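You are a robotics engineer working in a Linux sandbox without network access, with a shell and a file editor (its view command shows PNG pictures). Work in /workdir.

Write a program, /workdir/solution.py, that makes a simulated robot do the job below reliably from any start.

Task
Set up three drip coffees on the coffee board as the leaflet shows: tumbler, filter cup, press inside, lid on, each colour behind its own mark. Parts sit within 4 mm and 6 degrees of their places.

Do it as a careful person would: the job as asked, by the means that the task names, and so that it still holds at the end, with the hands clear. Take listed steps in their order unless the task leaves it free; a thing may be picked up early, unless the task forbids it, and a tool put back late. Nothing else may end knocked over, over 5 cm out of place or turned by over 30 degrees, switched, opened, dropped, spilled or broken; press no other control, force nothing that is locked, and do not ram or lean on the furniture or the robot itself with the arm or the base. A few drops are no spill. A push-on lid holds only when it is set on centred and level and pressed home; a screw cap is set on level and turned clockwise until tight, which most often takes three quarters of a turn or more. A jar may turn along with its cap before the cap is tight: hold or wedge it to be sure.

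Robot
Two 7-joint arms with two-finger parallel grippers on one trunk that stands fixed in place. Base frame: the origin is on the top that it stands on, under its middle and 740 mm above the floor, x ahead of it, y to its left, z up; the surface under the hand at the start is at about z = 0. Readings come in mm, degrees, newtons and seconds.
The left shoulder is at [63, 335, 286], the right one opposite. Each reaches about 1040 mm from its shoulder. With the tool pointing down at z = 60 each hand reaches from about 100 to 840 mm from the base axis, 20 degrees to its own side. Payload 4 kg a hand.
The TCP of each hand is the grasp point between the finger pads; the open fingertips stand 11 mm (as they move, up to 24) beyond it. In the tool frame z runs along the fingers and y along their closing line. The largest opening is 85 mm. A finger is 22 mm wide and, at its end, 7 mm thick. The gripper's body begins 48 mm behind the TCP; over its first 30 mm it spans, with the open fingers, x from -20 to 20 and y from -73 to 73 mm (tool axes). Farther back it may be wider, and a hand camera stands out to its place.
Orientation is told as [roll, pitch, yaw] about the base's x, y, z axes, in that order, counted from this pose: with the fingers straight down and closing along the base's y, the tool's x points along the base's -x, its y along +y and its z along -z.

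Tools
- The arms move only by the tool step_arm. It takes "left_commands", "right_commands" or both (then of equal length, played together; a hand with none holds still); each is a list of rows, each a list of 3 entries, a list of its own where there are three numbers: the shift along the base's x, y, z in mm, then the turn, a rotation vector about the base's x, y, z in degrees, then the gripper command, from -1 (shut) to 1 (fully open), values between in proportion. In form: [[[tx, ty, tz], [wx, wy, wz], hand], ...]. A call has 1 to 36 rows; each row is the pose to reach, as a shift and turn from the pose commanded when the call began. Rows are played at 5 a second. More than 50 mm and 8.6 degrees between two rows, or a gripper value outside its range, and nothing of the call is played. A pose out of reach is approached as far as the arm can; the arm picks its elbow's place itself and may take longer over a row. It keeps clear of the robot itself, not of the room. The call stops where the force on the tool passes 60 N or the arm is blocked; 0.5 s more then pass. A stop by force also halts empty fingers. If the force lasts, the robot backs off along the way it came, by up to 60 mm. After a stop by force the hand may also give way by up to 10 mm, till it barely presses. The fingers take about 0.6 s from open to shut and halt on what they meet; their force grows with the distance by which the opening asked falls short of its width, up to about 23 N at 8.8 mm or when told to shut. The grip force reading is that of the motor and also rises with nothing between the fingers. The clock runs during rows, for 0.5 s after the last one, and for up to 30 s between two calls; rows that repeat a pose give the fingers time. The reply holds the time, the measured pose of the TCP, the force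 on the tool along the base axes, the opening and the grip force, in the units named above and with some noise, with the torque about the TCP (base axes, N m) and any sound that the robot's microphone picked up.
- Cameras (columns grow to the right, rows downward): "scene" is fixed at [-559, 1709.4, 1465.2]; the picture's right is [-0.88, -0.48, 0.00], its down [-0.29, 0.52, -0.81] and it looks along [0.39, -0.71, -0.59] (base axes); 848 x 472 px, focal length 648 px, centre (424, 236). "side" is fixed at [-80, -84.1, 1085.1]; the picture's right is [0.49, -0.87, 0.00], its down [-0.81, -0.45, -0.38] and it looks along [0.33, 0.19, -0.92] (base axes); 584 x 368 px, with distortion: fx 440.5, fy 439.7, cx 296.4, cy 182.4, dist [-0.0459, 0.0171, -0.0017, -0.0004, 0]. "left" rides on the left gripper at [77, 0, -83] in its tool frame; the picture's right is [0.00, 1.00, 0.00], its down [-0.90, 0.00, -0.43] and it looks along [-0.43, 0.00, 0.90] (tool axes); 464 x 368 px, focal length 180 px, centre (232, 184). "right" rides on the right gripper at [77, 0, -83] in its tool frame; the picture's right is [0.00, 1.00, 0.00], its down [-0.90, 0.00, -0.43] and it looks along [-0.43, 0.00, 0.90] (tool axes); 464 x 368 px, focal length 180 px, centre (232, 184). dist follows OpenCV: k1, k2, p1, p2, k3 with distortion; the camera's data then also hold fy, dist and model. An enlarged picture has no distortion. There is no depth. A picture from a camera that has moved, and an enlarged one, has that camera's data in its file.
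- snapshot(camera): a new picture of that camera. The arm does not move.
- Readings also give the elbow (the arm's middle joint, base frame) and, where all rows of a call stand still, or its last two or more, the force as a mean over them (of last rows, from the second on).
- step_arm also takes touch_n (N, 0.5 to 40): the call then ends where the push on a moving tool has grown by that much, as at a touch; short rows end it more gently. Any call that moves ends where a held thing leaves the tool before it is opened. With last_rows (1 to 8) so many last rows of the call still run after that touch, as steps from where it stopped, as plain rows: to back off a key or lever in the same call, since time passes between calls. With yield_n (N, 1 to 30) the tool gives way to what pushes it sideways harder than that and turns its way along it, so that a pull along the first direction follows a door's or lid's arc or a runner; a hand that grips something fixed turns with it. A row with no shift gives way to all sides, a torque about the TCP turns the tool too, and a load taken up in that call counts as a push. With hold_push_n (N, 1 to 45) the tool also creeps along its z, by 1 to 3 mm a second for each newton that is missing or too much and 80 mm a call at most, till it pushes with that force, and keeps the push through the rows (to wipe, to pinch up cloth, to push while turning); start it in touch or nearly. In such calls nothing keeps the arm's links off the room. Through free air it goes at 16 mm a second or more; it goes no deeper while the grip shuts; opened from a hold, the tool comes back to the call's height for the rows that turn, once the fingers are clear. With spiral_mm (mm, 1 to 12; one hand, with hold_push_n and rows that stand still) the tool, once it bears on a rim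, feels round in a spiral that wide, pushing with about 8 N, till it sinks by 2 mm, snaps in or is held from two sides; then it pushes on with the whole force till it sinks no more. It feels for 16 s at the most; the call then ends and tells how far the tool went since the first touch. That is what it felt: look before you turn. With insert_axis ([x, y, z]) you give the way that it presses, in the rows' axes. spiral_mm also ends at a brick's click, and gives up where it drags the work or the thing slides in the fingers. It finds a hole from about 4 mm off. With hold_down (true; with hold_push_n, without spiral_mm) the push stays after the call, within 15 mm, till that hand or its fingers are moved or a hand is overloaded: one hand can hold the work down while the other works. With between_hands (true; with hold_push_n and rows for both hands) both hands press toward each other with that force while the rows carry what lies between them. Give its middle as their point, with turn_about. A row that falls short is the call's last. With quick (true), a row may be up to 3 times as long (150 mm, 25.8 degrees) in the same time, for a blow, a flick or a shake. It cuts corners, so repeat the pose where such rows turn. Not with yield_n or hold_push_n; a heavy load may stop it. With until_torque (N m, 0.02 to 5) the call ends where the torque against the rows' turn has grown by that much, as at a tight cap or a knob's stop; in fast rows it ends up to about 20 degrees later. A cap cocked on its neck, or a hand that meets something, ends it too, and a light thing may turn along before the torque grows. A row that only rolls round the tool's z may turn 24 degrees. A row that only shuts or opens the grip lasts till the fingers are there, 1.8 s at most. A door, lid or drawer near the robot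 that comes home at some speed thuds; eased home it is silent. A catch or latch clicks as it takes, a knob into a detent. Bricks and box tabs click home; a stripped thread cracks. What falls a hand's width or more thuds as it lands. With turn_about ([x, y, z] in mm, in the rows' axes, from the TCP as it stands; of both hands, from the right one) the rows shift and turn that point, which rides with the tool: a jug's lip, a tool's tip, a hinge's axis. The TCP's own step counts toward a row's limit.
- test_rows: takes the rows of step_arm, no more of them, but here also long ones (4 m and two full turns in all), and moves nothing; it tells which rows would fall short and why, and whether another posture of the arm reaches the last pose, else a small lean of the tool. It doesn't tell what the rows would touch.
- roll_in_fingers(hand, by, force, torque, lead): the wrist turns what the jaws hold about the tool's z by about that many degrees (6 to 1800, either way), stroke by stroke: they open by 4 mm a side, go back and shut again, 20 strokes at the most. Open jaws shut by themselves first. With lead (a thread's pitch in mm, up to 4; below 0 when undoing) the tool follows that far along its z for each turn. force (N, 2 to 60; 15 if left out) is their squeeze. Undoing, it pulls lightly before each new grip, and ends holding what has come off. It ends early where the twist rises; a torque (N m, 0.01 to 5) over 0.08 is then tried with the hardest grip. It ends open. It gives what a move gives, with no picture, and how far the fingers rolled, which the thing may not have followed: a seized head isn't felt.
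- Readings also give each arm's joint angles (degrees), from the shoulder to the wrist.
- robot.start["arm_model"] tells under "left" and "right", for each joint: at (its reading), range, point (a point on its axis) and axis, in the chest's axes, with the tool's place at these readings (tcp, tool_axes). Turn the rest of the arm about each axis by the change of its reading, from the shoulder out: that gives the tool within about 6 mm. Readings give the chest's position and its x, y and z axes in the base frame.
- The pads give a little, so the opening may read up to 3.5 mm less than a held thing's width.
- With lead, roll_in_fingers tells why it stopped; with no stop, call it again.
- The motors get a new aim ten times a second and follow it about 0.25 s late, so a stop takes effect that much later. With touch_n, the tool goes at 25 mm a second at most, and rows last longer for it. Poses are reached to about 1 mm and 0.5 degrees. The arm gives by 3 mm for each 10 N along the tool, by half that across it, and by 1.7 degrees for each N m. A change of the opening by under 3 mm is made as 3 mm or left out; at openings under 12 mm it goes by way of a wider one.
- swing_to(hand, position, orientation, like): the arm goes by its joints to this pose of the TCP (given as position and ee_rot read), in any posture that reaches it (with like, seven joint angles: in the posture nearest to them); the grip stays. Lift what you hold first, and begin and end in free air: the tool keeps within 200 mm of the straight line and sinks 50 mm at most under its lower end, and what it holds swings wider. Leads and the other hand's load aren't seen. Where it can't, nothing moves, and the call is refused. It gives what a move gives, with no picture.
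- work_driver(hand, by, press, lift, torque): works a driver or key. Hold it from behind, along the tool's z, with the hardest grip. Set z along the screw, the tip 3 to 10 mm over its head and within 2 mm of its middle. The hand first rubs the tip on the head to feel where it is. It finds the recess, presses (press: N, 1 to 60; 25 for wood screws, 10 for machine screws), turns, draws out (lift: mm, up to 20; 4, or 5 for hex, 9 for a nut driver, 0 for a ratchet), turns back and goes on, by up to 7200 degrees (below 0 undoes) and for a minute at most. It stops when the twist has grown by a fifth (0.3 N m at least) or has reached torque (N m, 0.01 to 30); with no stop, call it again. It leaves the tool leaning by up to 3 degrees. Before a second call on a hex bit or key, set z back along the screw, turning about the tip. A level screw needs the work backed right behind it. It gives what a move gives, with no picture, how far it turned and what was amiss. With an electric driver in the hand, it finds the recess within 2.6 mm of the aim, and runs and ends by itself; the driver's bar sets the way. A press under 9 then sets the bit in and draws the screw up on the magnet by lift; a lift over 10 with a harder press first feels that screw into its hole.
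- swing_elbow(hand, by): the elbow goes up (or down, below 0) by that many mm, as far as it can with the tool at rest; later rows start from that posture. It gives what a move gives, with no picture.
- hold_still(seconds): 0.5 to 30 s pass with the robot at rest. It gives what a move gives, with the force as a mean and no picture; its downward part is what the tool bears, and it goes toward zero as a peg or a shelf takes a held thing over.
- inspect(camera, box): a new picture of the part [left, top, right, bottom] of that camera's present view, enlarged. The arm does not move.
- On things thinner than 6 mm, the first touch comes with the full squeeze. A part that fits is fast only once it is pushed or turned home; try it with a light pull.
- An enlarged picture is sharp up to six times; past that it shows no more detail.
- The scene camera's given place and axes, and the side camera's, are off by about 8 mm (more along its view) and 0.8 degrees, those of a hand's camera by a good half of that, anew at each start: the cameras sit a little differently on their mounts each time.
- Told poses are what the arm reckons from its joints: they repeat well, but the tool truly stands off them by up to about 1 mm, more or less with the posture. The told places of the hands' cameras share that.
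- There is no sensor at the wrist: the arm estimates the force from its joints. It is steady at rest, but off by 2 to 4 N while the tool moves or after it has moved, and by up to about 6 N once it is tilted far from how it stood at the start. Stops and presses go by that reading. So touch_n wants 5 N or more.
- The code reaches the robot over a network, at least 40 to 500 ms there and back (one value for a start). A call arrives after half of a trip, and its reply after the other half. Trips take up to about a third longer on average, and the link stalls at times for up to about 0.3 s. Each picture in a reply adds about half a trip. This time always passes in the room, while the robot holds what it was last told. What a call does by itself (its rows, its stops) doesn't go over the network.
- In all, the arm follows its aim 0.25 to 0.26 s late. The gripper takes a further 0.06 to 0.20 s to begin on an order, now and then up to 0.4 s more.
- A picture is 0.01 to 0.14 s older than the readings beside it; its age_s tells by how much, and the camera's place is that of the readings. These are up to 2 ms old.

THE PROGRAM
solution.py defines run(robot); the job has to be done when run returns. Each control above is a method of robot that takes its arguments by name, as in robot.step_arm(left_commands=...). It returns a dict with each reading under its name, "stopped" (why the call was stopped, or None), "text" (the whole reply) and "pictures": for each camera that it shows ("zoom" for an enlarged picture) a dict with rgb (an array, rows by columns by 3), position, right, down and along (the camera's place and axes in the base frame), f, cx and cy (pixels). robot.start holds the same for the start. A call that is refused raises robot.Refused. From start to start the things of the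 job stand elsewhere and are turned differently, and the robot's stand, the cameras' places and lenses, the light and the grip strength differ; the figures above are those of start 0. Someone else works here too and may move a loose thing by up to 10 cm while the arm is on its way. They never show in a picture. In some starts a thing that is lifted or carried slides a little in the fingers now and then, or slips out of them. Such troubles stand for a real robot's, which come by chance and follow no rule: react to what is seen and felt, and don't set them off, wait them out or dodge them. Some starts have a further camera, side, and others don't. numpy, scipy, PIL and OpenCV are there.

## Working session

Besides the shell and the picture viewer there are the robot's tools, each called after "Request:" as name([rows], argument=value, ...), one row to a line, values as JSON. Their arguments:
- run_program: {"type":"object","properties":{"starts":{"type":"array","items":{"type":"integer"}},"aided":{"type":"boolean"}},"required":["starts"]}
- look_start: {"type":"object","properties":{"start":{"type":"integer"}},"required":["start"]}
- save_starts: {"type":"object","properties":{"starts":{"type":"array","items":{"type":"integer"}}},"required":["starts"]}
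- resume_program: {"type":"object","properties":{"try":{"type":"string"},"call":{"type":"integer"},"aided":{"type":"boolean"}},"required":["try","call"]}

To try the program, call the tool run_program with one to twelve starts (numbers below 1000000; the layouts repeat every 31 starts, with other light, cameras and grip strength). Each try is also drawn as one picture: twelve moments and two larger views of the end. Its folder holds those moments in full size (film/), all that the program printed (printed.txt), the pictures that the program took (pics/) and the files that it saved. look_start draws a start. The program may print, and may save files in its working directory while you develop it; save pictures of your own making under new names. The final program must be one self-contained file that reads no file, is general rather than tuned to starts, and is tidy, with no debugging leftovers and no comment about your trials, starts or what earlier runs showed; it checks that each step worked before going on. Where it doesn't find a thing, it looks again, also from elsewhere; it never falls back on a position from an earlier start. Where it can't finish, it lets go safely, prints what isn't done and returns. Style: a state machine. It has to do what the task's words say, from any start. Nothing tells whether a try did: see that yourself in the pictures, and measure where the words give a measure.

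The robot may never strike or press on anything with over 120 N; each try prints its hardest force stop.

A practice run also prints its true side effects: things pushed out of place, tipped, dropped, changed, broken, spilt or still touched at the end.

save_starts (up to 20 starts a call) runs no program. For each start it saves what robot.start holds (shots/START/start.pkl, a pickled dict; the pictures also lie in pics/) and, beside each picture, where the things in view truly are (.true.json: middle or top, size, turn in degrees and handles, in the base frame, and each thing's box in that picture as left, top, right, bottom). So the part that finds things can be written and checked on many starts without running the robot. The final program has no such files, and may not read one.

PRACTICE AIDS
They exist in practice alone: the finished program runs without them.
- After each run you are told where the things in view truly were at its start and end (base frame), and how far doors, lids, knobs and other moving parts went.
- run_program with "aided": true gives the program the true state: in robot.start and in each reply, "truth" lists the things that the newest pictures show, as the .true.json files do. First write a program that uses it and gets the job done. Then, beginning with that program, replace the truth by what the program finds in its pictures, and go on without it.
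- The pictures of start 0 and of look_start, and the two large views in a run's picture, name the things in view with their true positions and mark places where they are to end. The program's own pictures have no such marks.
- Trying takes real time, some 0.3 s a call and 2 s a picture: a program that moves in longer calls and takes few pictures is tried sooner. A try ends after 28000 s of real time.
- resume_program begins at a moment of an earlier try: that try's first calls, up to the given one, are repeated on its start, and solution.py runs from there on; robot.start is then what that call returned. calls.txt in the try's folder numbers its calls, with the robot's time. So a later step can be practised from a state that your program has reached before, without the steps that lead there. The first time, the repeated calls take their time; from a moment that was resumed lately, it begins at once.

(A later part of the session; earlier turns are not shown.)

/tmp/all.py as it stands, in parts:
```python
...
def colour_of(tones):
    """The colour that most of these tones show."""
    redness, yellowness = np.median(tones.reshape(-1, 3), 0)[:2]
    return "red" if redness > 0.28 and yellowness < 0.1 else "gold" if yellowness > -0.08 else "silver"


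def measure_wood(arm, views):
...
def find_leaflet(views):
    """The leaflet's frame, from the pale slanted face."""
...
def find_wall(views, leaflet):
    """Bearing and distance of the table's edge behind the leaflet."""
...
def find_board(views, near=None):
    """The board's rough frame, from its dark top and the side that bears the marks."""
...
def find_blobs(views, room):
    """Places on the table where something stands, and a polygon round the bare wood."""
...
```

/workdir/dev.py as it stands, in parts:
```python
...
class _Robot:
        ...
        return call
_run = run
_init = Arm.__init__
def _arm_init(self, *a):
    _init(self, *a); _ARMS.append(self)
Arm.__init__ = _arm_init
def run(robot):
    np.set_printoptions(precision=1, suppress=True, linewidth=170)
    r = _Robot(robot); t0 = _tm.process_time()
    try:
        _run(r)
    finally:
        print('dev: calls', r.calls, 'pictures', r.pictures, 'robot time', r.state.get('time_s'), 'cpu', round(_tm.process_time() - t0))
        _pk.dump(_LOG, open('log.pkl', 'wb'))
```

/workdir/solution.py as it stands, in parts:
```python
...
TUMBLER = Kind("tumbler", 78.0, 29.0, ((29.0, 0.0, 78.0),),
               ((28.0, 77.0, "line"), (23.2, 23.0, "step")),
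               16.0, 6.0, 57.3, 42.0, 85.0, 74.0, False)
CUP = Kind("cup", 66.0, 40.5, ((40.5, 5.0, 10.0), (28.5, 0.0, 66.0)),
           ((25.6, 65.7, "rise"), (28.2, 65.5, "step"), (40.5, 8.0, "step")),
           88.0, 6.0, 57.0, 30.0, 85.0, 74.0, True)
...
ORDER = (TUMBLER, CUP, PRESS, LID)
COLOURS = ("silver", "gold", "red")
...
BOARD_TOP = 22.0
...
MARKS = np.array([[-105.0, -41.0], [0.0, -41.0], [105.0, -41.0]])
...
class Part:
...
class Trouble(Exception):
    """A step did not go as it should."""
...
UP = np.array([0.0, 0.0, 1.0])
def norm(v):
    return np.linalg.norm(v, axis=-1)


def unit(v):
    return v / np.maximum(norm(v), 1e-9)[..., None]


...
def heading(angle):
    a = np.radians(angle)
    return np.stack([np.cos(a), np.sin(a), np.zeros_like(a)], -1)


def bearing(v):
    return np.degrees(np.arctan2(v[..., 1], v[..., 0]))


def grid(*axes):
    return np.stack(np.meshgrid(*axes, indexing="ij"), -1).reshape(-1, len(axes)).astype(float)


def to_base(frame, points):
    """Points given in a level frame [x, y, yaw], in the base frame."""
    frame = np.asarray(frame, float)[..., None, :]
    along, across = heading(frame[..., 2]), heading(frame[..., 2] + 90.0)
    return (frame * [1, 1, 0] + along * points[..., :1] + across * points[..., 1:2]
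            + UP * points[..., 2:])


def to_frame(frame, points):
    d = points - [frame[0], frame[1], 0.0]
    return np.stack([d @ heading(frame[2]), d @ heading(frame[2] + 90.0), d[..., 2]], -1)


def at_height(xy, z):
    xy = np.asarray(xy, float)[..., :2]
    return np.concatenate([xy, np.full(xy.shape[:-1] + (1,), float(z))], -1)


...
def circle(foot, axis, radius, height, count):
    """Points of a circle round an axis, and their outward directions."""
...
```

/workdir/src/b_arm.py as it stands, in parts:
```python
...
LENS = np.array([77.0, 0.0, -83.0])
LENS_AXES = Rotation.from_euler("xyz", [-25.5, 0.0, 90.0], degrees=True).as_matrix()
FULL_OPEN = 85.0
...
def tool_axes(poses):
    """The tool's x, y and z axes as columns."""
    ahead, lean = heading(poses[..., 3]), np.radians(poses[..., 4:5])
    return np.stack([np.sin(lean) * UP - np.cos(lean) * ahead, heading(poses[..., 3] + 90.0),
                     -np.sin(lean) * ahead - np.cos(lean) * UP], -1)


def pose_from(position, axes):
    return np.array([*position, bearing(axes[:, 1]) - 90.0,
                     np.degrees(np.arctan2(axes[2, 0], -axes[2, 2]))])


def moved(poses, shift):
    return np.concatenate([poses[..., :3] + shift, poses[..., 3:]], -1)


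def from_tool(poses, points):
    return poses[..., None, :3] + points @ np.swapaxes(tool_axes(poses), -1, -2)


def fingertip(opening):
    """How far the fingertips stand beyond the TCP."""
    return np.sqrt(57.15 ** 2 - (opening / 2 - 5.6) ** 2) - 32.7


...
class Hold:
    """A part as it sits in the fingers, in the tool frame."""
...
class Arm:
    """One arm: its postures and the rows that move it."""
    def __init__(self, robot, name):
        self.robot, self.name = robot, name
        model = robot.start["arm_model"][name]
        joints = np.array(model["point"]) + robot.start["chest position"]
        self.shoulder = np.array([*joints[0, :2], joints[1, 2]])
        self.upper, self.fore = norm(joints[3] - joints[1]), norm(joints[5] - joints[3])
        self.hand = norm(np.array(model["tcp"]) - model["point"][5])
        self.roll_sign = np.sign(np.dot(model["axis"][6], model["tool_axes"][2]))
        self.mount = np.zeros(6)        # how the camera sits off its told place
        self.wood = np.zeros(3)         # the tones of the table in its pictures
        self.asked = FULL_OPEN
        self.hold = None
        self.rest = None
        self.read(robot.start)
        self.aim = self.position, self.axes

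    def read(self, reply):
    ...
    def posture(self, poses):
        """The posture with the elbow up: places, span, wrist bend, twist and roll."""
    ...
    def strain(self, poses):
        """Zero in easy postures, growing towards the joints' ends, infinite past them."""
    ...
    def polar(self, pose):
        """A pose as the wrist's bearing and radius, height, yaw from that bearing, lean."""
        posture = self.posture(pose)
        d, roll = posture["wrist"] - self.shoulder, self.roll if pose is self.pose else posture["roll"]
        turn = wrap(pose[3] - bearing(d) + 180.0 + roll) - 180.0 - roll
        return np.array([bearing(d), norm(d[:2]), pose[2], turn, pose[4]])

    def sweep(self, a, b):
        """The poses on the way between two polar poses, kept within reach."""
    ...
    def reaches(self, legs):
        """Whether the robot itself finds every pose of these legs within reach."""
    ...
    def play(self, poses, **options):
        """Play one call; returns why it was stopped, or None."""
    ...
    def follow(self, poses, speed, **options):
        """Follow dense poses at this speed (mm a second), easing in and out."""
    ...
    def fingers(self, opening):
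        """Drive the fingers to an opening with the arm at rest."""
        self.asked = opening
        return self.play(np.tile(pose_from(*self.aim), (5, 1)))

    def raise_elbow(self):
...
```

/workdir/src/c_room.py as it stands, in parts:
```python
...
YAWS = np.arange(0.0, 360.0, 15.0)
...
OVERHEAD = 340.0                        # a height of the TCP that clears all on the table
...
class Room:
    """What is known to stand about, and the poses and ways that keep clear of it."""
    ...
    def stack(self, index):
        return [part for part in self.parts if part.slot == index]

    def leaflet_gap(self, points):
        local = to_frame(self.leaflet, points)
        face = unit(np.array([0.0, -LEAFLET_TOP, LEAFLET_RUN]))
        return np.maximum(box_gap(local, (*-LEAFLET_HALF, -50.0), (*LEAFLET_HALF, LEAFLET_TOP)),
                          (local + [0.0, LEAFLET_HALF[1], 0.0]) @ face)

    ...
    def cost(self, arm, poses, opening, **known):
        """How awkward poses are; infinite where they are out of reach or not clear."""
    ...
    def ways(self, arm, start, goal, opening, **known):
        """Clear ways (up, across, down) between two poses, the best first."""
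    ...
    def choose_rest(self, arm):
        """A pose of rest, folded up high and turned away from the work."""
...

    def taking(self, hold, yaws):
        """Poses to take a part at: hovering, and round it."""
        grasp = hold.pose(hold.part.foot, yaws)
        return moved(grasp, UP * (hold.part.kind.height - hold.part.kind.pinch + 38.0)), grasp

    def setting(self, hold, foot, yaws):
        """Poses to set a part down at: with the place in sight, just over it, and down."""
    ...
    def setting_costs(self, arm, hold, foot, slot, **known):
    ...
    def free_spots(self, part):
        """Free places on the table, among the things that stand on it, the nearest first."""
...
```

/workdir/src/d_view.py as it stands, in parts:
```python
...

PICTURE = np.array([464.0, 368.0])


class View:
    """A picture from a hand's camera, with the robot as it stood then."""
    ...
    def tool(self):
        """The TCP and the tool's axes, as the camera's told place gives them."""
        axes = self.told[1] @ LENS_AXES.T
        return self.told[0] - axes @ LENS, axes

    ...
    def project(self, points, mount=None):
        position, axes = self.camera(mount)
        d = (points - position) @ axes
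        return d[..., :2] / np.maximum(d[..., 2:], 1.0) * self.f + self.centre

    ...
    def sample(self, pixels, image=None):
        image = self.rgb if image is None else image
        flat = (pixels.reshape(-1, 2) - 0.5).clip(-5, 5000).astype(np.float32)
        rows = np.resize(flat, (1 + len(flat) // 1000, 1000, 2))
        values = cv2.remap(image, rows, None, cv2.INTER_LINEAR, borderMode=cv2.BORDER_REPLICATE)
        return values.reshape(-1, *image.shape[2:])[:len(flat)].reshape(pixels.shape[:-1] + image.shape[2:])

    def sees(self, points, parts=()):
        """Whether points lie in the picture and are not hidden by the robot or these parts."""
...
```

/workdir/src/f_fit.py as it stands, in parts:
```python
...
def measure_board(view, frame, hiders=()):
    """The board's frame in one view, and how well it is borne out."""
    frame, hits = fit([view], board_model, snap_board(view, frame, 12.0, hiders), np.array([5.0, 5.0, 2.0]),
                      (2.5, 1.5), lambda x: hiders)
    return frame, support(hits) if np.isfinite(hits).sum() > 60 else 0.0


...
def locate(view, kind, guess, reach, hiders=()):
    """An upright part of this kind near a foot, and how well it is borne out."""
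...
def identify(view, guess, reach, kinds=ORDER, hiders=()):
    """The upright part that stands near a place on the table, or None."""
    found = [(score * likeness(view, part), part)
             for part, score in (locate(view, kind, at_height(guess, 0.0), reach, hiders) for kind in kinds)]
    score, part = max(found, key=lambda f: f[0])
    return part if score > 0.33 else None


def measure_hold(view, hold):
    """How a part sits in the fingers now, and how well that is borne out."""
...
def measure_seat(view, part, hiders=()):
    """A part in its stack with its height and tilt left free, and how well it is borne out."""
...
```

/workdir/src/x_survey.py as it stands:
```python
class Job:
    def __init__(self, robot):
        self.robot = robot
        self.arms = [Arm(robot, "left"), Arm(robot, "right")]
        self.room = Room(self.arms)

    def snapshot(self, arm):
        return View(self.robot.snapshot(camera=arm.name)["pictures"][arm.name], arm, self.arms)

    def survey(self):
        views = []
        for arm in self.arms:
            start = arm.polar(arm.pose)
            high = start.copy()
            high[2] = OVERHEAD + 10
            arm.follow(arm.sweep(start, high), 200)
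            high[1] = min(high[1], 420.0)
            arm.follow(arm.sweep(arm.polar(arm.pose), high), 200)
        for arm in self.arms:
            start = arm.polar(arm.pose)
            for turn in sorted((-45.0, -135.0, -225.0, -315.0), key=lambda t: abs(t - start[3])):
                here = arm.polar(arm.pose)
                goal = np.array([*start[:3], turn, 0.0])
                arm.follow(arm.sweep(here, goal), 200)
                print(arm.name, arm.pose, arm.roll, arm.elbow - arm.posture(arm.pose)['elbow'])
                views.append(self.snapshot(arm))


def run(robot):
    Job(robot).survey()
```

View /workdir/v/a.png

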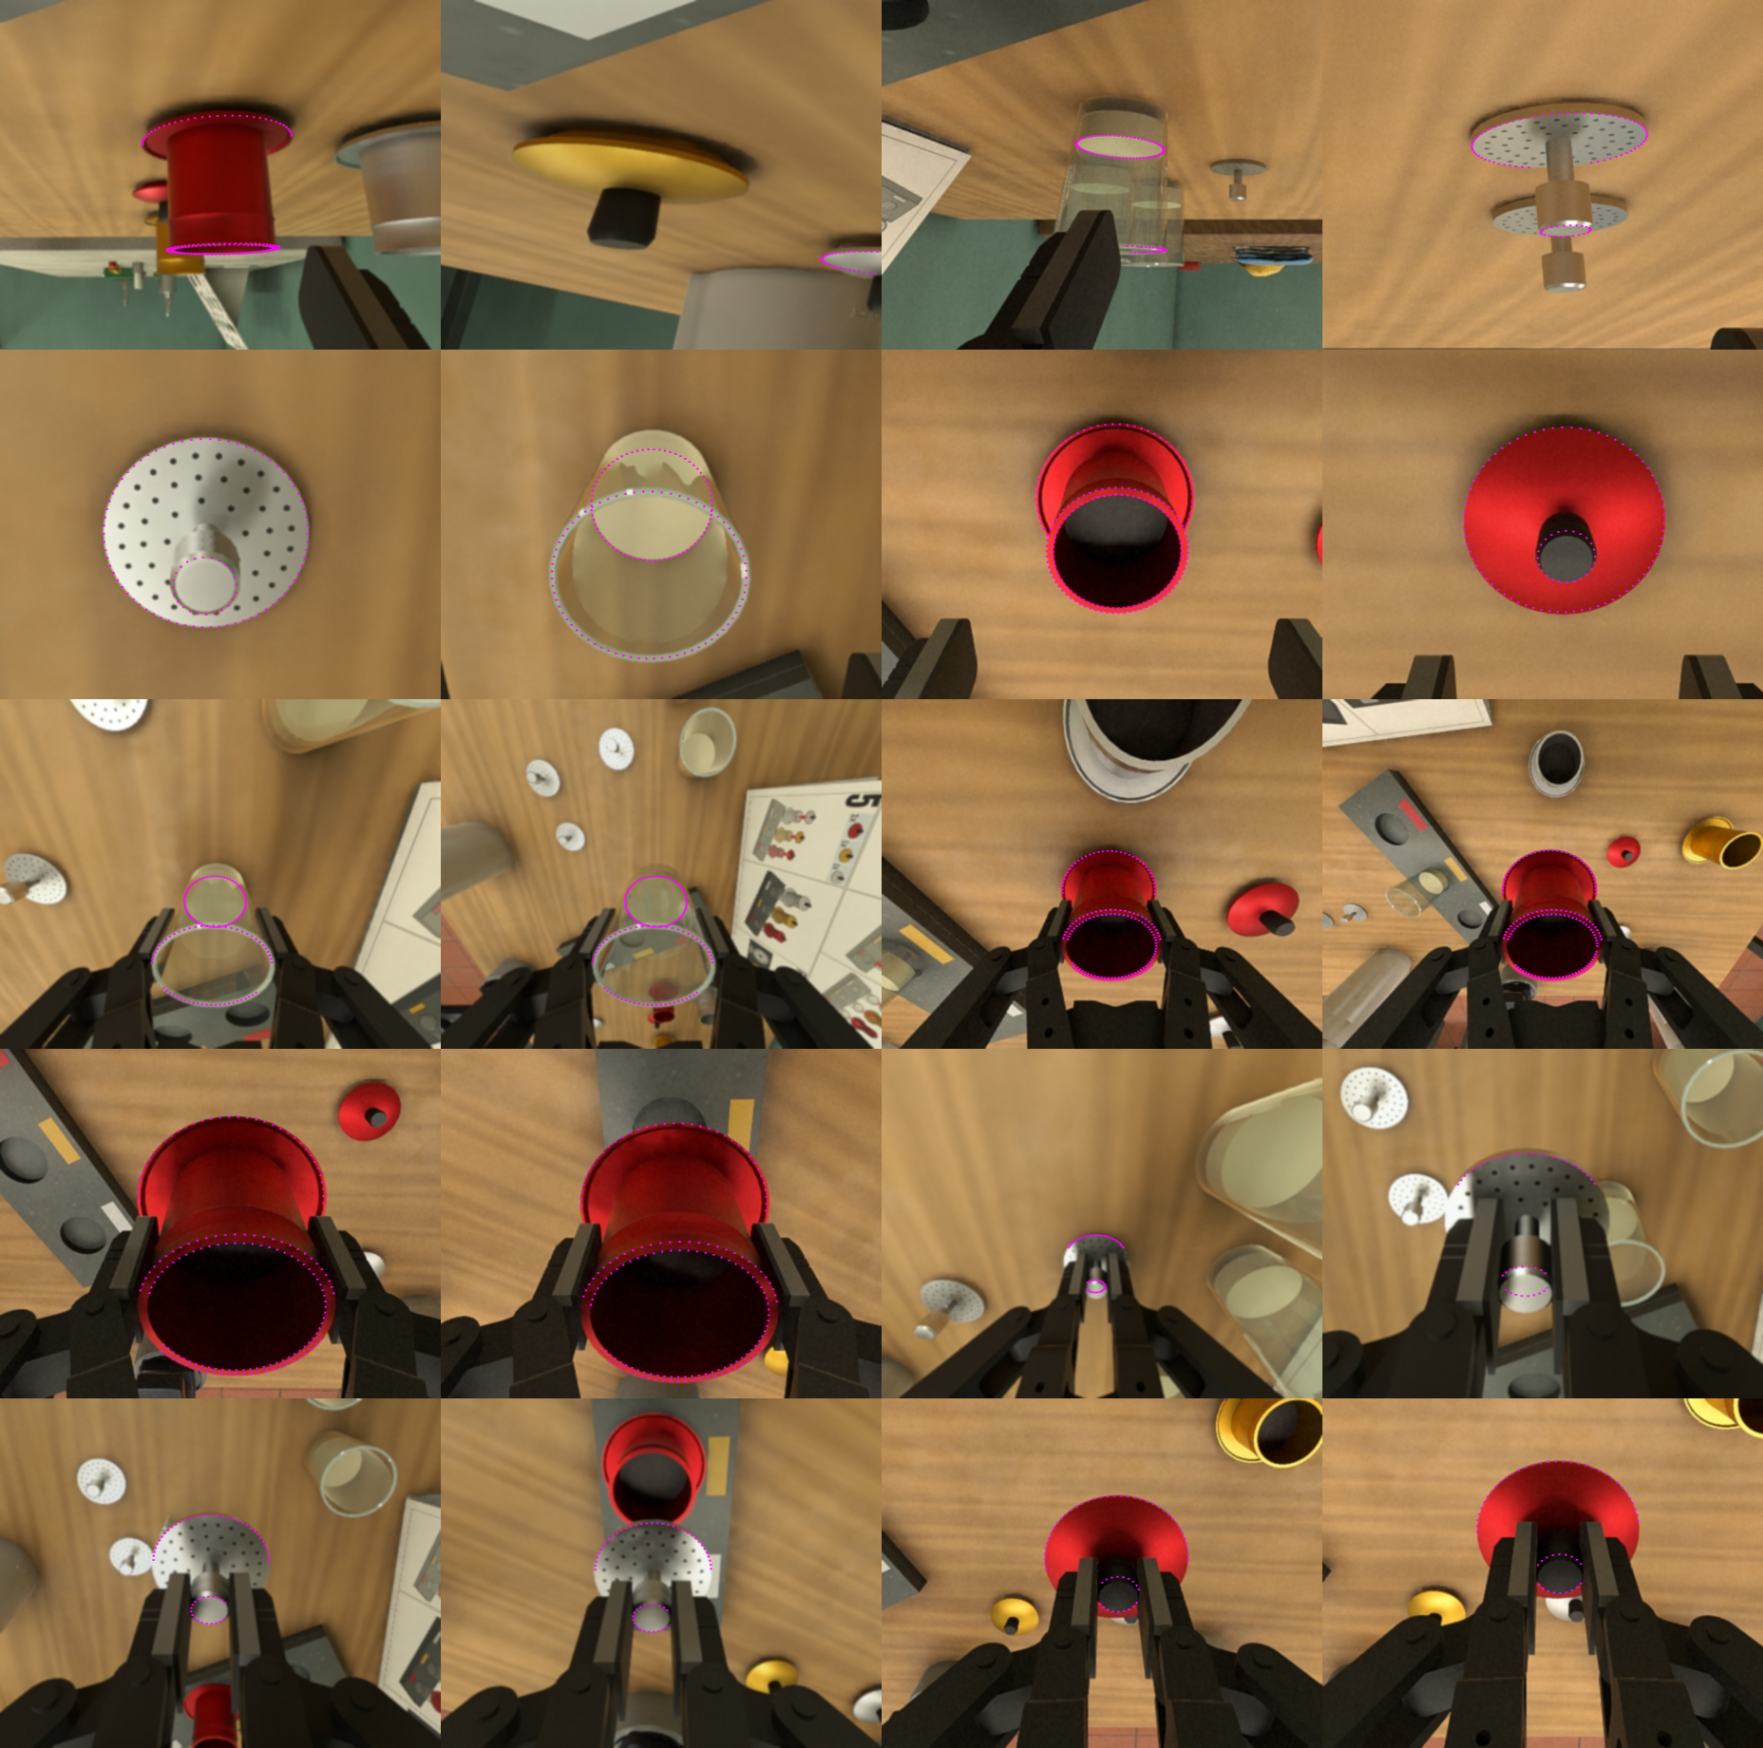

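```bash
cd /workdir && python - <<'E'
p='src/c_room.py'; s=open(p).read()
s=s.replace('''    def taking(self, hold, yaws):''','''    def viewpoints(self, arm, point, height, turn=None):
        """Poses at about this height that show a point from above, the best first."""
        dx, dy, lift, yaw = grid(*[(-160, -80, -40, 0, 40, 80, 160)] * 2, (0, 60, 130), YAWS).T
        poses = np.column_stack([point[0] + dx, point[1] + dy, height + lift, yaw, 0 * yaw])
        poses = poses[in_view(poses, point)]
        sight = unit(from_tool(poses, LENS[None])[:, 0] - point)
        price = 12.0 * (1 - sight[:, 2]) + (poses[:, 2] - height) / 70
        roll = arm.posture(poses)["roll"]
        price += np.abs(roll - arm.roll) / 300 if turn is None else np.abs(roll - turn) / 25
        best = np.argsort(price + arm.strain(poses))[:400]
        price = price[best] + self.cost(arm, poses[best], FULL_OPEN, resting=True)
        return [poses[best[i]] for i in np.argsort(price)[:12] if np.isfinite(price[i])]

    def taking(self, hold, yaws):''')
open(p,'w').write(s)
p='src/b_arm.py'; s=open(p).read()
s=s.replace('''def fingertip(opening):''','''def in_view(poses, point):
    """Whether a point lies well inside the picture, above the fingers."""
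    d = ((point - poses[..., :3])[..., None, :] @ tool_axes(poses))[..., 0, :] - LENS
    right, down, along = np.moveaxis(d @ LENS_AXES, -1, 0)
    return (np.abs(right) < 0.75 * along) & (down > -0.66 * along) & (down < 0.03 * along)


def fingertip(opening):''')
s=s.replace('''        self.mount = np.zeros(6) ''','''        picture = robot.start.get("pictures", {}).get(name, {"f": 179.5, "rgb": np.zeros((368, 464))})
        self.focal, self.picture = picture["f"], np.array(picture["rgb"].shape[1::-1], float)
        self.mount = np.zeros(6) ''')
s=s.replace("return self.play(np.tile(pose_from(*self.aim), (5, 1)))","return self.play(np.tile(pose_from(*self.aim), (4, 1)))")
open(p,'w').write(s)
p='src/d_view.py'; s=open(p).read()
s=s.replace('''PICTURE = np.array([464.0, 368.0])


''','''
''')
open(p,'w').write(s)
E
cat > src/g_job.py <<'E'
# -------------------------------------------------------------------- the job

FAST, CARRY, SLOW = 220.0, 130.0, 45.0  # mm a second
MOST_TROUBLES = 30


class Job:
    """The state machine: each state is a method that returns the next one."""

    def __init__(self, robot):
        self.robot = robot
        self.arms = [Arm(robot, "left"), Arm(robot, "right")]
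        self.room = Room(self.arms)
        self.views = []                 # the newest wide pictures
        self.plan = None
        self.lost = None                # where a part was last known to be
        self.troubles = 0
        self.searches = 0

    def run(self):
        state = self.survey
        while state is not None:
            try:
                state = state()
            except (Trouble, self.robot.Refused) as trouble:
                print(f"{state.__name__}: {trouble}")
                self.troubles += 1
                state = self.recover if self.troubles < MOST_TROUBLES else self.give_up

    # ---- eyes

    def view_of(self, arm, picture):
        view = View(picture, arm, self.arms)
        arm.aim = view.tool
        return view

    def snapshot(self, arm):
        return self.view_of(arm, self.robot.snapshot(camera=arm.name)["pictures"][arm.name])

    def zoom(self, arm, *balls):
        """An enlarged picture that holds these balls (centre, radius)."""
        points = np.concatenate([circle(c, axis, r, 0.0, 12)[0] for c, r in balls for axis in np.eye(3)])
        d = ((points - arm.position) @ arm.axes - LENS) @ LENS_AXES - arm.mount[:3]
        pixels = (d[:, :2] / np.maximum(d[:, 2:], 20.0) * arm.focal + arm.picture / 2).clip(0, arm.picture)
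        half = arm.picture / 2 * np.clip(np.max(np.ptp(pixels, axis=0) / arm.picture), 1 / 6, 1.0)
        centre = np.clip((pixels.min(0) + pixels.max(0)) / 2, half, arm.picture - half)
        box = np.r_[centre - half, centre + half].round(2).tolist()
        return self.view_of(arm, self.robot.inspect(camera=arm.name, box=box)["pictures"]["zoom"])

    def go_and_see(self, arm, point, height, turn=None):
        """Bring an arm's camera over a point."""
        if arm.asked < FULL_OPEN:
            arm.fingers(FULL_OPEN)
        for pose in self.room.viewpoints(arm, point, height, turn):
            if self.travel(arm, pose):
                return True
        return False

    def watch(self, point, radius, height=230.0, afresh=False):
        """An enlarged picture of a place, from where a hand stands or from over it."""
        for arm in self.arms:
            sight = unit(from_tool(arm.pose, LENS[None])[0] - point)
            if not afresh and in_view(arm.pose, point) and sight[2] > 0.85 and arm.pose[2] < height + 80:
                return self.zoom(arm, (point, radius))
        for arm in sorted(self.arms, key=lambda a: norm(a.shoulder - point)):
            if self.go_and_see(arm, point, height, -np.sign(arm.roll) * 70.0 if afresh else None):
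                return self.zoom(arm, (point, radius))
        raise Trouble("no hand can be brought over a place to look at it")

    def opaque(self, but=()):
        return [part for part in self.room.parts if part.kind is not TUMBLER and part not in but]

    # ---- moves

    def guarded(self, arm, stop):
        if arm.hold is not None and not self.holds(arm, stop):
            raise Trouble(f"the {arm.hold.part.name} left the fingers")
        if stop:
            raise Trouble(f"the {arm.name} arm was stopped: {stop}")

    @staticmethod
    def holds(arm, stop=None):
        return "left the tool" not in (stop or "") and abs(arm.opening - arm.hold.part.kind.width) < 4.5

    def travel(self, arm, goal, skip=(), alone=True):
        """Go to a pose by a clear way, with the other arm at rest.  False if there is none."""
        other = self.room.other(arm)
        if alone and norm(other.position - other.rest[:3]) > 15:
            self.park(other)
        arm.raise_elbow()
        opening = arm.opening if arm.hold else max(arm.opening, arm.asked)
        for legs in itertools.islice(self.room.ways(arm, arm.pose, goal, opening, hold=arm.hold, skip=skip), 4):
            if not legs or arm.reaches(legs):
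                for leg in legs:
                    self.guarded(arm, arm.follow(leg, CARRY if arm.hold else FAST))
                return norm(arm.position - goal[:3]) < 5
        return False

    def park(self, arm):
        if not self.travel(arm, arm.rest, alone=False):
            print(f"the {arm.name} arm finds no way to its place of rest")

    # ---- states

    def survey(self):
        """Look all round from high up, for the leaflet, the wall and the board."""
        room = self.room
        for arm in self.arms:
            high = arm.polar(arm.pose)
            high[2] = OVERHEAD + 10
            for radius in (high[1], min(high[1], 420.0 - 50.0 * min(self.searches, 3))):
                high[1] = radius
                self.guarded(arm, arm.follow(arm.sweep(arm.polar(arm.pose), high), FAST))
        self.views = []
        for arm in self.arms:
            place = arm.polar(arm.pose)
            for turn in sorted((-45.0, -135.0, -225.0, -315.0), key=lambda t: abs(t - place[3])):
                self.guarded(arm, arm.follow(arm.sweep(arm.polar(arm.pose), np.r_[place[:3], turn, 0.0]), FAST))
                self.views.append(self.snapshot(arm))
            measure_wood(arm, self.views)
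        room.leaflet, room.board = find_leaflet(self.views), find_board(self.views)
        if room.leaflet is None or room.board is None:
            self.searches += 1
            return self.survey if self.searches < 4 else self.give_up
        room.wall = find_wall(self.views, room.leaflet)
        for arm in self.arms:
            arm.rest = room.choose_rest(arm)
        return self.calibrate

    def calibrate(self):
        """Find on the board how each camera sits on its hand, and read the marks."""
        room = self.room
        for arm in self.arms:
            views, side = [], np.sign(arm.roll)
            for roll, height in ((115, 250.0), (40, 150.0), (-40, 240.0), (-115, 160.0)):
                centre = at_height(room.board, BOARD_TOP)
                if self.go_and_see(arm, centre, height, side * roll):
                    views.append(self.zoom(arm, (centre, 125.0)))
            mount, board, scores = calibrate(views, room.board) if len(views) > 2 else (None, None, [0])
            print("DEV calibrate", arm.name, np.round(mount, 2).tolist(), board, np.round(scores, 2).tolist())
            if min(scores) < 0.5:
                raise Trouble(f"the {arm.name} camera does not agree with itself about the board")
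            arm.mount, room.board = mount, board
        room.marks = read_marks(views, room.board)
        if sorted(room.marks) != sorted(COLOURS):
            room.marks = None
            raise Trouble("the marks cannot be read")
        for view in self.views:
            view.mount = view.arm.mount
        return self.find_parts

    def find_parts(self):
        """Look closely at everything that stands on the table and is not known yet."""
        room = self.room
        blobs, table = find_blobs(self.views, room)
        room.table = table if room.table is None else room.table
        for blob in sorted(blobs, key=lambda b: -bearing(b)):
            if any(norm(part.foot[:2] - blob[:2]) < part.kind.radius + 12 for part in room.parts):
                continue
            for afresh in (False, True):
                view = self.watch(at_height(blob, 30.0), 85.0, afresh=afresh)
                part = identify(view, blob, 36.0, hiders=self.opaque())
                if part is not None:
                    break
            print("DEV blob", blob, part and (part.name, part.foot))
            if part is not None and all(norm(p.foot[:2] - part.foot[:2]) > 30 for p in room.parts):
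                room.parts.append(part)
        return self.choose

    def search(self):
        """Take new wide pictures, first of where a part was last, then of the whole table."""
        room = self.room
        self.searches += 1
        if self.searches > 12:
            return self.give_up
        places = [self.lost] if self.lost is not None else [
            arm.shoulder + heading(bearing(at_height(room.board, 0) - arm.shoulder) + np.sign(arm.shoulder[1]) * turn)
            * (270.0 + 40.0 * (self.searches % 4)) for arm in self.arms for turn in (10, 65)]
        self.views, self.lost = [], None
        for place in places:
            for arm in sorted(self.arms, key=lambda a: norm(a.shoulder - place)):
                side = np.sign(arm.roll)
                seen = [self.snapshot(arm) for roll in (75, -75)
                        if self.go_and_see(arm, at_height(place, 0.0), 290.0, side * roll)]
                self.views += seen
                if seen:
                    break
        return self.find_parts

    def choose(self):
        """Plan the next step of the leaflet."""
        room = self.room
        for kind in ORDER:
            slots = [i for i in range(3) if all(part.kind is not kind for part in room.stack(i))]
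            if slots:
                break
        else:
            return self.inspect
        jobs = [(part, slot) for slot in slots for part in room.parts if part.kind is kind and part.slot is None
                and (not kind.coloured or part.colour == room.marks[slot])]
        if not jobs:
            return self.search
        for planner, (part, slot) in itertools.product((room.plan, room.plan_by_stages), jobs):
            self.plan = planner(part, room.slot(slot, kind.seat), slot)
            if self.plan is not None:
                return self.approach
        raise Trouble(f"no clear way to bring a {kind.name} to the board")

    def sees_part(self, view, part, reach):
        """Update a loose part's place from a view; forget the part if it is not there."""
        found = identify(view, part.foot, reach, [part.kind], self.opaque([part]))
        if found is None or found.colour != part.colour:
            self.room.parts.remove(part)
            self.lost = part.foot
            print(f"the {part.name} is not where it was")
            return False
        part.foot = found.foot
        return True

    def approach(self):
        """Hover over the part and measure it."""
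        arm, hold = self.plan.arm, self.plan.hold
        part, planned = hold.part, hold.part.foot
        arm.asked = part.kind.wide
        if not self.travel(arm, self.room.taking(hold, self.plan.yaw)[0]):
            raise Trouble(f"no way to the {part.name}")
        if not self.sees_part(self.zoom(arm, (part.middle, part.kind.radius + 30)), part, 16.0):
            return self.search
        return self.take if norm(part.foot - planned) < 6 else self.choose

    def take(self):
        """Go down round the part, check that it is between the fingers, grip and lift it."""
        arm, hold = self.plan.arm, self.plan.hold
        part = hold.part
        hover, grasp = self.room.taking(hold, self.plan.yaw)
        self.guarded(arm, arm.follow(np.array([moved(hover, -10 * UP), grasp]), 100.0, touch_n=12))
        view = self.zoom(arm, (part.middle, part.kind.radius + 22))
        found, score = locate(view, part.kind, part.foot, 8.0)
        print("DEV take", part.name, arm.name, part.foot, found.foot - part.foot, round(score, 2), view.tool[0] - grasp[:3])
        if score < 0.4 or norm(found.foot - part.foot) > 3.5:
            self.guarded(arm, arm.line(hover, SLOW))
            raise Trouble(f"the {part.name} is not between the fingers")
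        tcp, axes = view.tool
        arm.fingers(0.0)
        arm.hold = Hold(part, (part.foot - tcp) @ axes * [1, 0, 1], hold.axis)
        if not self.holds(arm):
            arm.hold = None
            raise Trouble(f"the fingers closed to {arm.opening} mm, not on the {part.name}")
        self.guarded(arm, arm.line(moved(grasp, 30.0 * UP), SLOW))
        return self.carry

    def carry(self):
        """Bring the part to where its place is in sight."""
        plan, arm = self.plan, self.plan.arm
        costs = self.room.setting_costs(arm, arm.hold, plan.foot, plan.slot, resting=True)
        turning = np.abs(arm.posture(arm.hold.pose(plan.foot, YAWS))["roll"] - arm.roll) / 400
        for i in np.argsort(costs + turning)[:5]:
            plan.yaw = YAWS[i]
            if np.isfinite(costs[i]) and self.travel(arm, self.room.setting(arm.hold, plan.foot, plan.yaw)[0]):
                return self.align
        raise Trouble(f"no way to carry the {arm.hold.part.name} on")

    def held_ball(self, arm):
        hold = arm.hold
        middle = hold.foot + hold.axis * hold.part.kind.height / 2
        return arm.position + arm.axes @ middle, hold.part.kind.radius + 16

    def check_hold(self, view):
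        """Measure the part in the fingers; returns how far its foot has moved there."""
        arm = view.arm
        hold, score = measure_hold(view, arm.hold)
        print("DEV hold", hold.part.name, hold.foot - arm.hold.foot, round(hold.lean - arm.hold.lean, 1), round(score, 2))
        if score < 0.4:
            raise Trouble(f"the {hold.part.name} cannot be made out in the fingers")
        change, arm.hold = norm(hold.foot - arm.hold.foot), hold
        return change

    def align(self):
        """Measure the place and the part in the fingers, and bring one over the other."""
        room, plan, arm = self.room, self.plan, self.plan.arm
        kind = arm.hold.part.kind
        mouth = plan.foot + UP * kind.entry
        view = self.zoom(arm, self.held_ball(arm), (mouth, 95.0 if kind is TUMBLER else 42.0))
        self.check_hold(view)
        if plan.slot is not None:
            tcp, axes = view.tool
            load = Part(kind, None, tcp + axes @ arm.hold.foot, axes @ arm.hold.axis)
            if kind is TUMBLER:
                board, score = measure_board(view, room.board, [load] + [p for p in room.parts if p is not arm.hold.part])
                print("DEV board", board - room.board, round(score, 2))
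                if score < 0.5:
                    raise Trouble("the board is not where it was")
                room.move_board(board)
                foot = room.slot(plan.slot, kind.seat)
            else:
                under = room.stack(plan.slot)[0 if kind is CUP else 1]
                found, score = locate(view, under.kind, under.foot, 8.0, [load])
                print("DEV under", under.name, found.foot - under.foot, found.foot - room.slot(plan.slot, under.kind.seat), round(score, 2))
                if score < 0.35:
                    raise Trouble(f"the {under.name} is not where it was")
                under.foot = found.foot
                foot = at_height(found.foot, kind.seat)
            plan.foot = foot
        _, over, _ = room.setting(arm.hold, plan.foot, plan.yaw)
        self.guarded(arm, arm.follow(np.array([moved(over, 22.0 * UP), moved(over, 8.0 * UP), over]), 70.0))
        return self.set_down

    def set_down(self):
        """Lower the part till it is felt to bear at the height of its seat, and let it go."""
        room, plan, arm = self.room, self.plan, self.plan.arm
        part = arm.hold.part
        for _ in range(4):
            view = self.zoom(arm, self.held_ball(arm))
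            self.check_hold(view)
            _, over, down = room.setting(arm.hold, plan.foot, plan.yaw)
            off = view.tool[0] - over[:3]
            if norm(off) > 2.5:
                self.guarded(arm, arm.line(over, SLOW))
                continue
            stop = arm.follow(np.array([moved(over, -4.0 * UP), moved(down, 9.0 * UP)]), 25.0, touch_n=7)
            stop = stop or arm.line(moved(down, -4.0 * UP), 7.0, touch_n=6)
            high = arm.position[2] - down[2]
            print("DEV down", part.name, off, arm.position - down[:3], arm.force, bool(stop))
            if not self.holds(arm, stop):
                raise Trouble(f"the {part.name} left the fingers")
            if high < 3.0:
                return self.let_go
            print(f"the {part.name} bears {high:.1f} mm too high")
            self.guarded(arm, arm.line(over, SLOW))
        raise Trouble(f"the {part.name} does not go into its place")

    def let_go(self):
        plan, arm = self.plan, self.plan.arm
        part, arm.hold = arm.hold.part, None
        part.foot, part.slot = plan.foot, plan.slot
        arm.fingers(part.kind.release)
        here = pose_from(*arm.aim)
        self.guarded(arm, arm.line(moved(here, 70.0 * UP), 70.0))
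        return self.check

    def check(self):
        """See that the part sits in its place."""
        arm, part = self.plan.arm, self.plan.hold.part
        view = self.zoom(arm, (part.middle, part.kind.radius + 22))
        found, score = measure_seat(view, part, self.opaque([part]))
        print("DEV seat", part.name, found.foot - part.foot, round(found.tilt, 1), round(score, 2))
        return self.choose

    def inspect(self):
        return self.finish

    def recover(self):
        """Get the hands free and up after a trouble."""
        for arm in self.arms:
            if arm.hold is not None and self.holds(arm):
                part = arm.hold.part
                self.guarded(arm, arm.line(moved(arm.pose, UP * (part.kind.entry + 15)), SLOW))
                for spot in self.room.free_spots(part)[:30]:
                    if np.isfinite(self.room.setting_costs(arm, arm.hold, spot, None, resting=True)).any():
                        self.plan.foot, self.plan.slot = spot, None
                        return self.carry
                return self.give_up
            if arm.hold is not None:
                self.room.parts.remove(arm.hold.part)
                self.lost, arm.hold = arm.position, None
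            if arm.pose[2] < 120:
                arm.fingers(max(arm.opening, self.plan.hold.part.kind.wide))
                arm.line(moved(arm.pose, 80.0 * UP), SLOW)
        if self.room.board is None:
            return self.survey
        if self.room.marks is None:
            return self.calibrate
        return self.search if self.lost is not None else self.choose

    def give_up(self):
        print("giving up")
        return self.finish

    def finish(self):
        for arm in self.arms:
            if arm.rest is not None:
                self.park(arm)
        return None


def run(robot):
    Job(robot).run()
E
cat >> src/f_fit.py <<'E'
def read_marks(views, board):
    """The colour of each mark on the board."""
    colours = []
    for middle in MARKS:
        points = to_base(board, at_height(middle + grid(np.arange(-18, 19, 6), (-4, 0, 4)), BOARD_TOP))
        colours.append(colour_of(np.concatenate(
            [view.sample(view.project(points), view.tones)[view.sees(points)] for view in views] + [np.zeros((1, 3))])))
    return colours


E
python - <<'E'
p='/workdir/src/c_room.py'; s=open(p).read()
s=s.replace('''    def leaflet_gap(self''','''    def move_board(self, frame):
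        """Take the board, and what stands on it, to be at a new frame."""
        for part in self.parts:
            if part.slot is not None:
                part.foot = to_base(frame, to_frame(self.board, part.foot)[None])[0]
        self.board = frame

    def leaflet_gap(self''')
open(p,'w').write(s)
p='/workdir/dev.py'; s=open(p).read()
s=s.replace('''_run = run
''','''_run = run
_print = print
_OUT = []
_R = []
def print(*a):
    line = ' '.join(str(x) for x in a)
    _OUT.append(f"[{_R[0].calls if _R else 0} {_R[0].state.get('time_s') if _R else 0}] " + line)
    if not line.startswith(('DEV', '   . stop')): _print(_OUT[-1][:200])
''')
s=s.replace("r = _Robot(robot); t0","r = _Robot(robot); _R[:] = [r]; t0")
s=s.replace("        _pk.dump(_LOG","        open('dev.txt', 'w').write('\\n'.join(_OUT) + '\\n')\n        _pk.dump(_LOG")
open(p,'w').write(s)
E
cat > build.sh <<'E'
#!/bin/bash
cd /workdir; cat src/[a-h]_*.py > solution.py
[ "$1" = final ] || cat dev.py >> solution.py
python -c "import solution" && wc -l solution.py
E
chmod +x build.sh; rm src/x_survey.py; ./build.sh
```

```text
1529 solution.py
```

Request:
run_program(starts=[0], aided=true)

```text
start 0: the program ran to its end; ended at 2584 s after 1314 calls; force stops 0; side effects: none; picture: runs/009_start0/film.png
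truly, at the start (base frame, mm): coffee board middle [310.0, 128.0, 11.0], turned 26.0 degrees; milk tumbler middle [367.0, 338.0, 39.0], turned -62.0 degrees; filter cup middle [488.0, -89.0, 33.0], turned -57.0 degrees; filter press middle [216.0, 350.0, 15.0], turned 29.0 degrees; filter lid middle [150.0, -241.0, 15.0], turned -82.0 degrees; milk tumbler middle [419.0, 462.0, 39.0], turned -80.0 degrees; filter cup middle [374.0, -356.0, 33.0], turned -68.0 degrees; filter press middle [196.0, 437.0, 15.0], turned -59.0 degrees; filter lid middle [132.0, -98.0, 15.0], turned -89.0 degrees; milk tumbler middle [392.0, 544.0, 39.0], turned -88.0 degrees; filter cup middle [373.0, -75.0, 33.0], turned -93.0 degrees; filter press middle [309.0, 473.0, 15.0], turned -84.0 degrees; filter lid middle [353.0, -215.0, 15.0], turned -81.0 degrees; leaflet middle [616.0, 219.0, 133.0], turned -85.0 degrees
truly, at the end (base frame, mm): coffee board middle [310.0, 128.0, 11.0], turned 26.0 degrees; milk tumbler middle [400.0, 183.0, 51.0], turned 178.0 degrees; filter cup middle [213.0, 88.0, 117.0], turned -29.0 degrees; filter press middle [212.0, 87.0, 127.0], turned 13.0 degrees; filter lid middle [341.0, -60.0, 15.0], turned -66.0 degrees; milk tumbler middle [307.0, 135.0, 51.0], turned 143.0 degrees; filter cup middle [307.0, 136.0, 117.0], turned 96.0 degrees; filter press middle [402.0, 183.0, 127.0], turned -150.0 degrees; filter lid middle [132.0, -98.0, 15.0], turned -89.0 degrees; milk tumbler middle [212.0, 87.0, 51.0], turned 168.0 degrees; filter cup middle [401.0, 183.0, 117.0], turned 30.0 degrees; filter press middle [307.0, 137.0, 127.0], turned -88.0 degrees; filter lid middle [353.0, -215.0, 15.0], turned -81.0 degrees
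[65 124.2] the right arm finds no way to its place of rest
[74 131.0] the right arm finds no way to its place of rest
[81 138.5] the right arm finds no way to its place of rest
[90 146.4] the right arm finds no way to its place of rest
[281 560.7] take: the press is not between the fingers
[287 570.0] the press is not where it was
[317 625.6] set_down: the press does not go into its place
[406 803.3] align: the tumbler is not where it was
[430 849.7] align: the tumbler is not where it was
[454 894.9] align: the tumbler is not where it was
[478 940.0] align: the tumbler is not where it was
[502 984.7] align: the tumbler is not where it was
[526 1030.1] align: the tumbler is not where it was
[530 1039.7] carry: the silver lid left the fingers
[554 1084.3] align: the tumbler is not where it was
[578 1129.2] align: the tumbler is not where it was
[602 1174.1] align: the tumbler is not where it was
[626 1218.8] align: the tumbler is not where it was
[650 1263.5] align: the tumbler is not where it was
[674 1308.5] align: the tumbler is not where it was
[690 1338.0] the silver lid is not where it was
[734 1424.5] the silver lid is not where it was
[784 1527.0] align: the tumbler is not where it was
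[808 1572.6] align: the tumbler is not where it was
[824 1602.1] the silver lid is not where it was
[873 1703.4] align: the tumbler is not where it was
[897 1748.7] align: the tumbler is not where it was
[913 1778.6] the silver lid is not where it was
[956 1862.6] the silver lid is not where it was
[998 1949.3] the silver lid is not where it was
[1049 2052.9] align: the tumbler is not where it was
[1065 2083.1] the silver lid is not where it was
[1121 2194.4] align: the tumbler is not where it was
[1137 2224.1] the silver lid is not where it was
[1186 2325.3] align: the tumbler is not where it was
[1211 2372.5] align: the tumbler is not where it was
[1227 2402.2] the silver lid is not where it was
[1267 2485.5] the silver lid is not where it was
[1308 2571.2] the silver lid is not where it was
[1308 2571.2] giving up
[1314 2583.9] dev: calls 1314 pictures 320 robot time 2583.9 cpu 171
```

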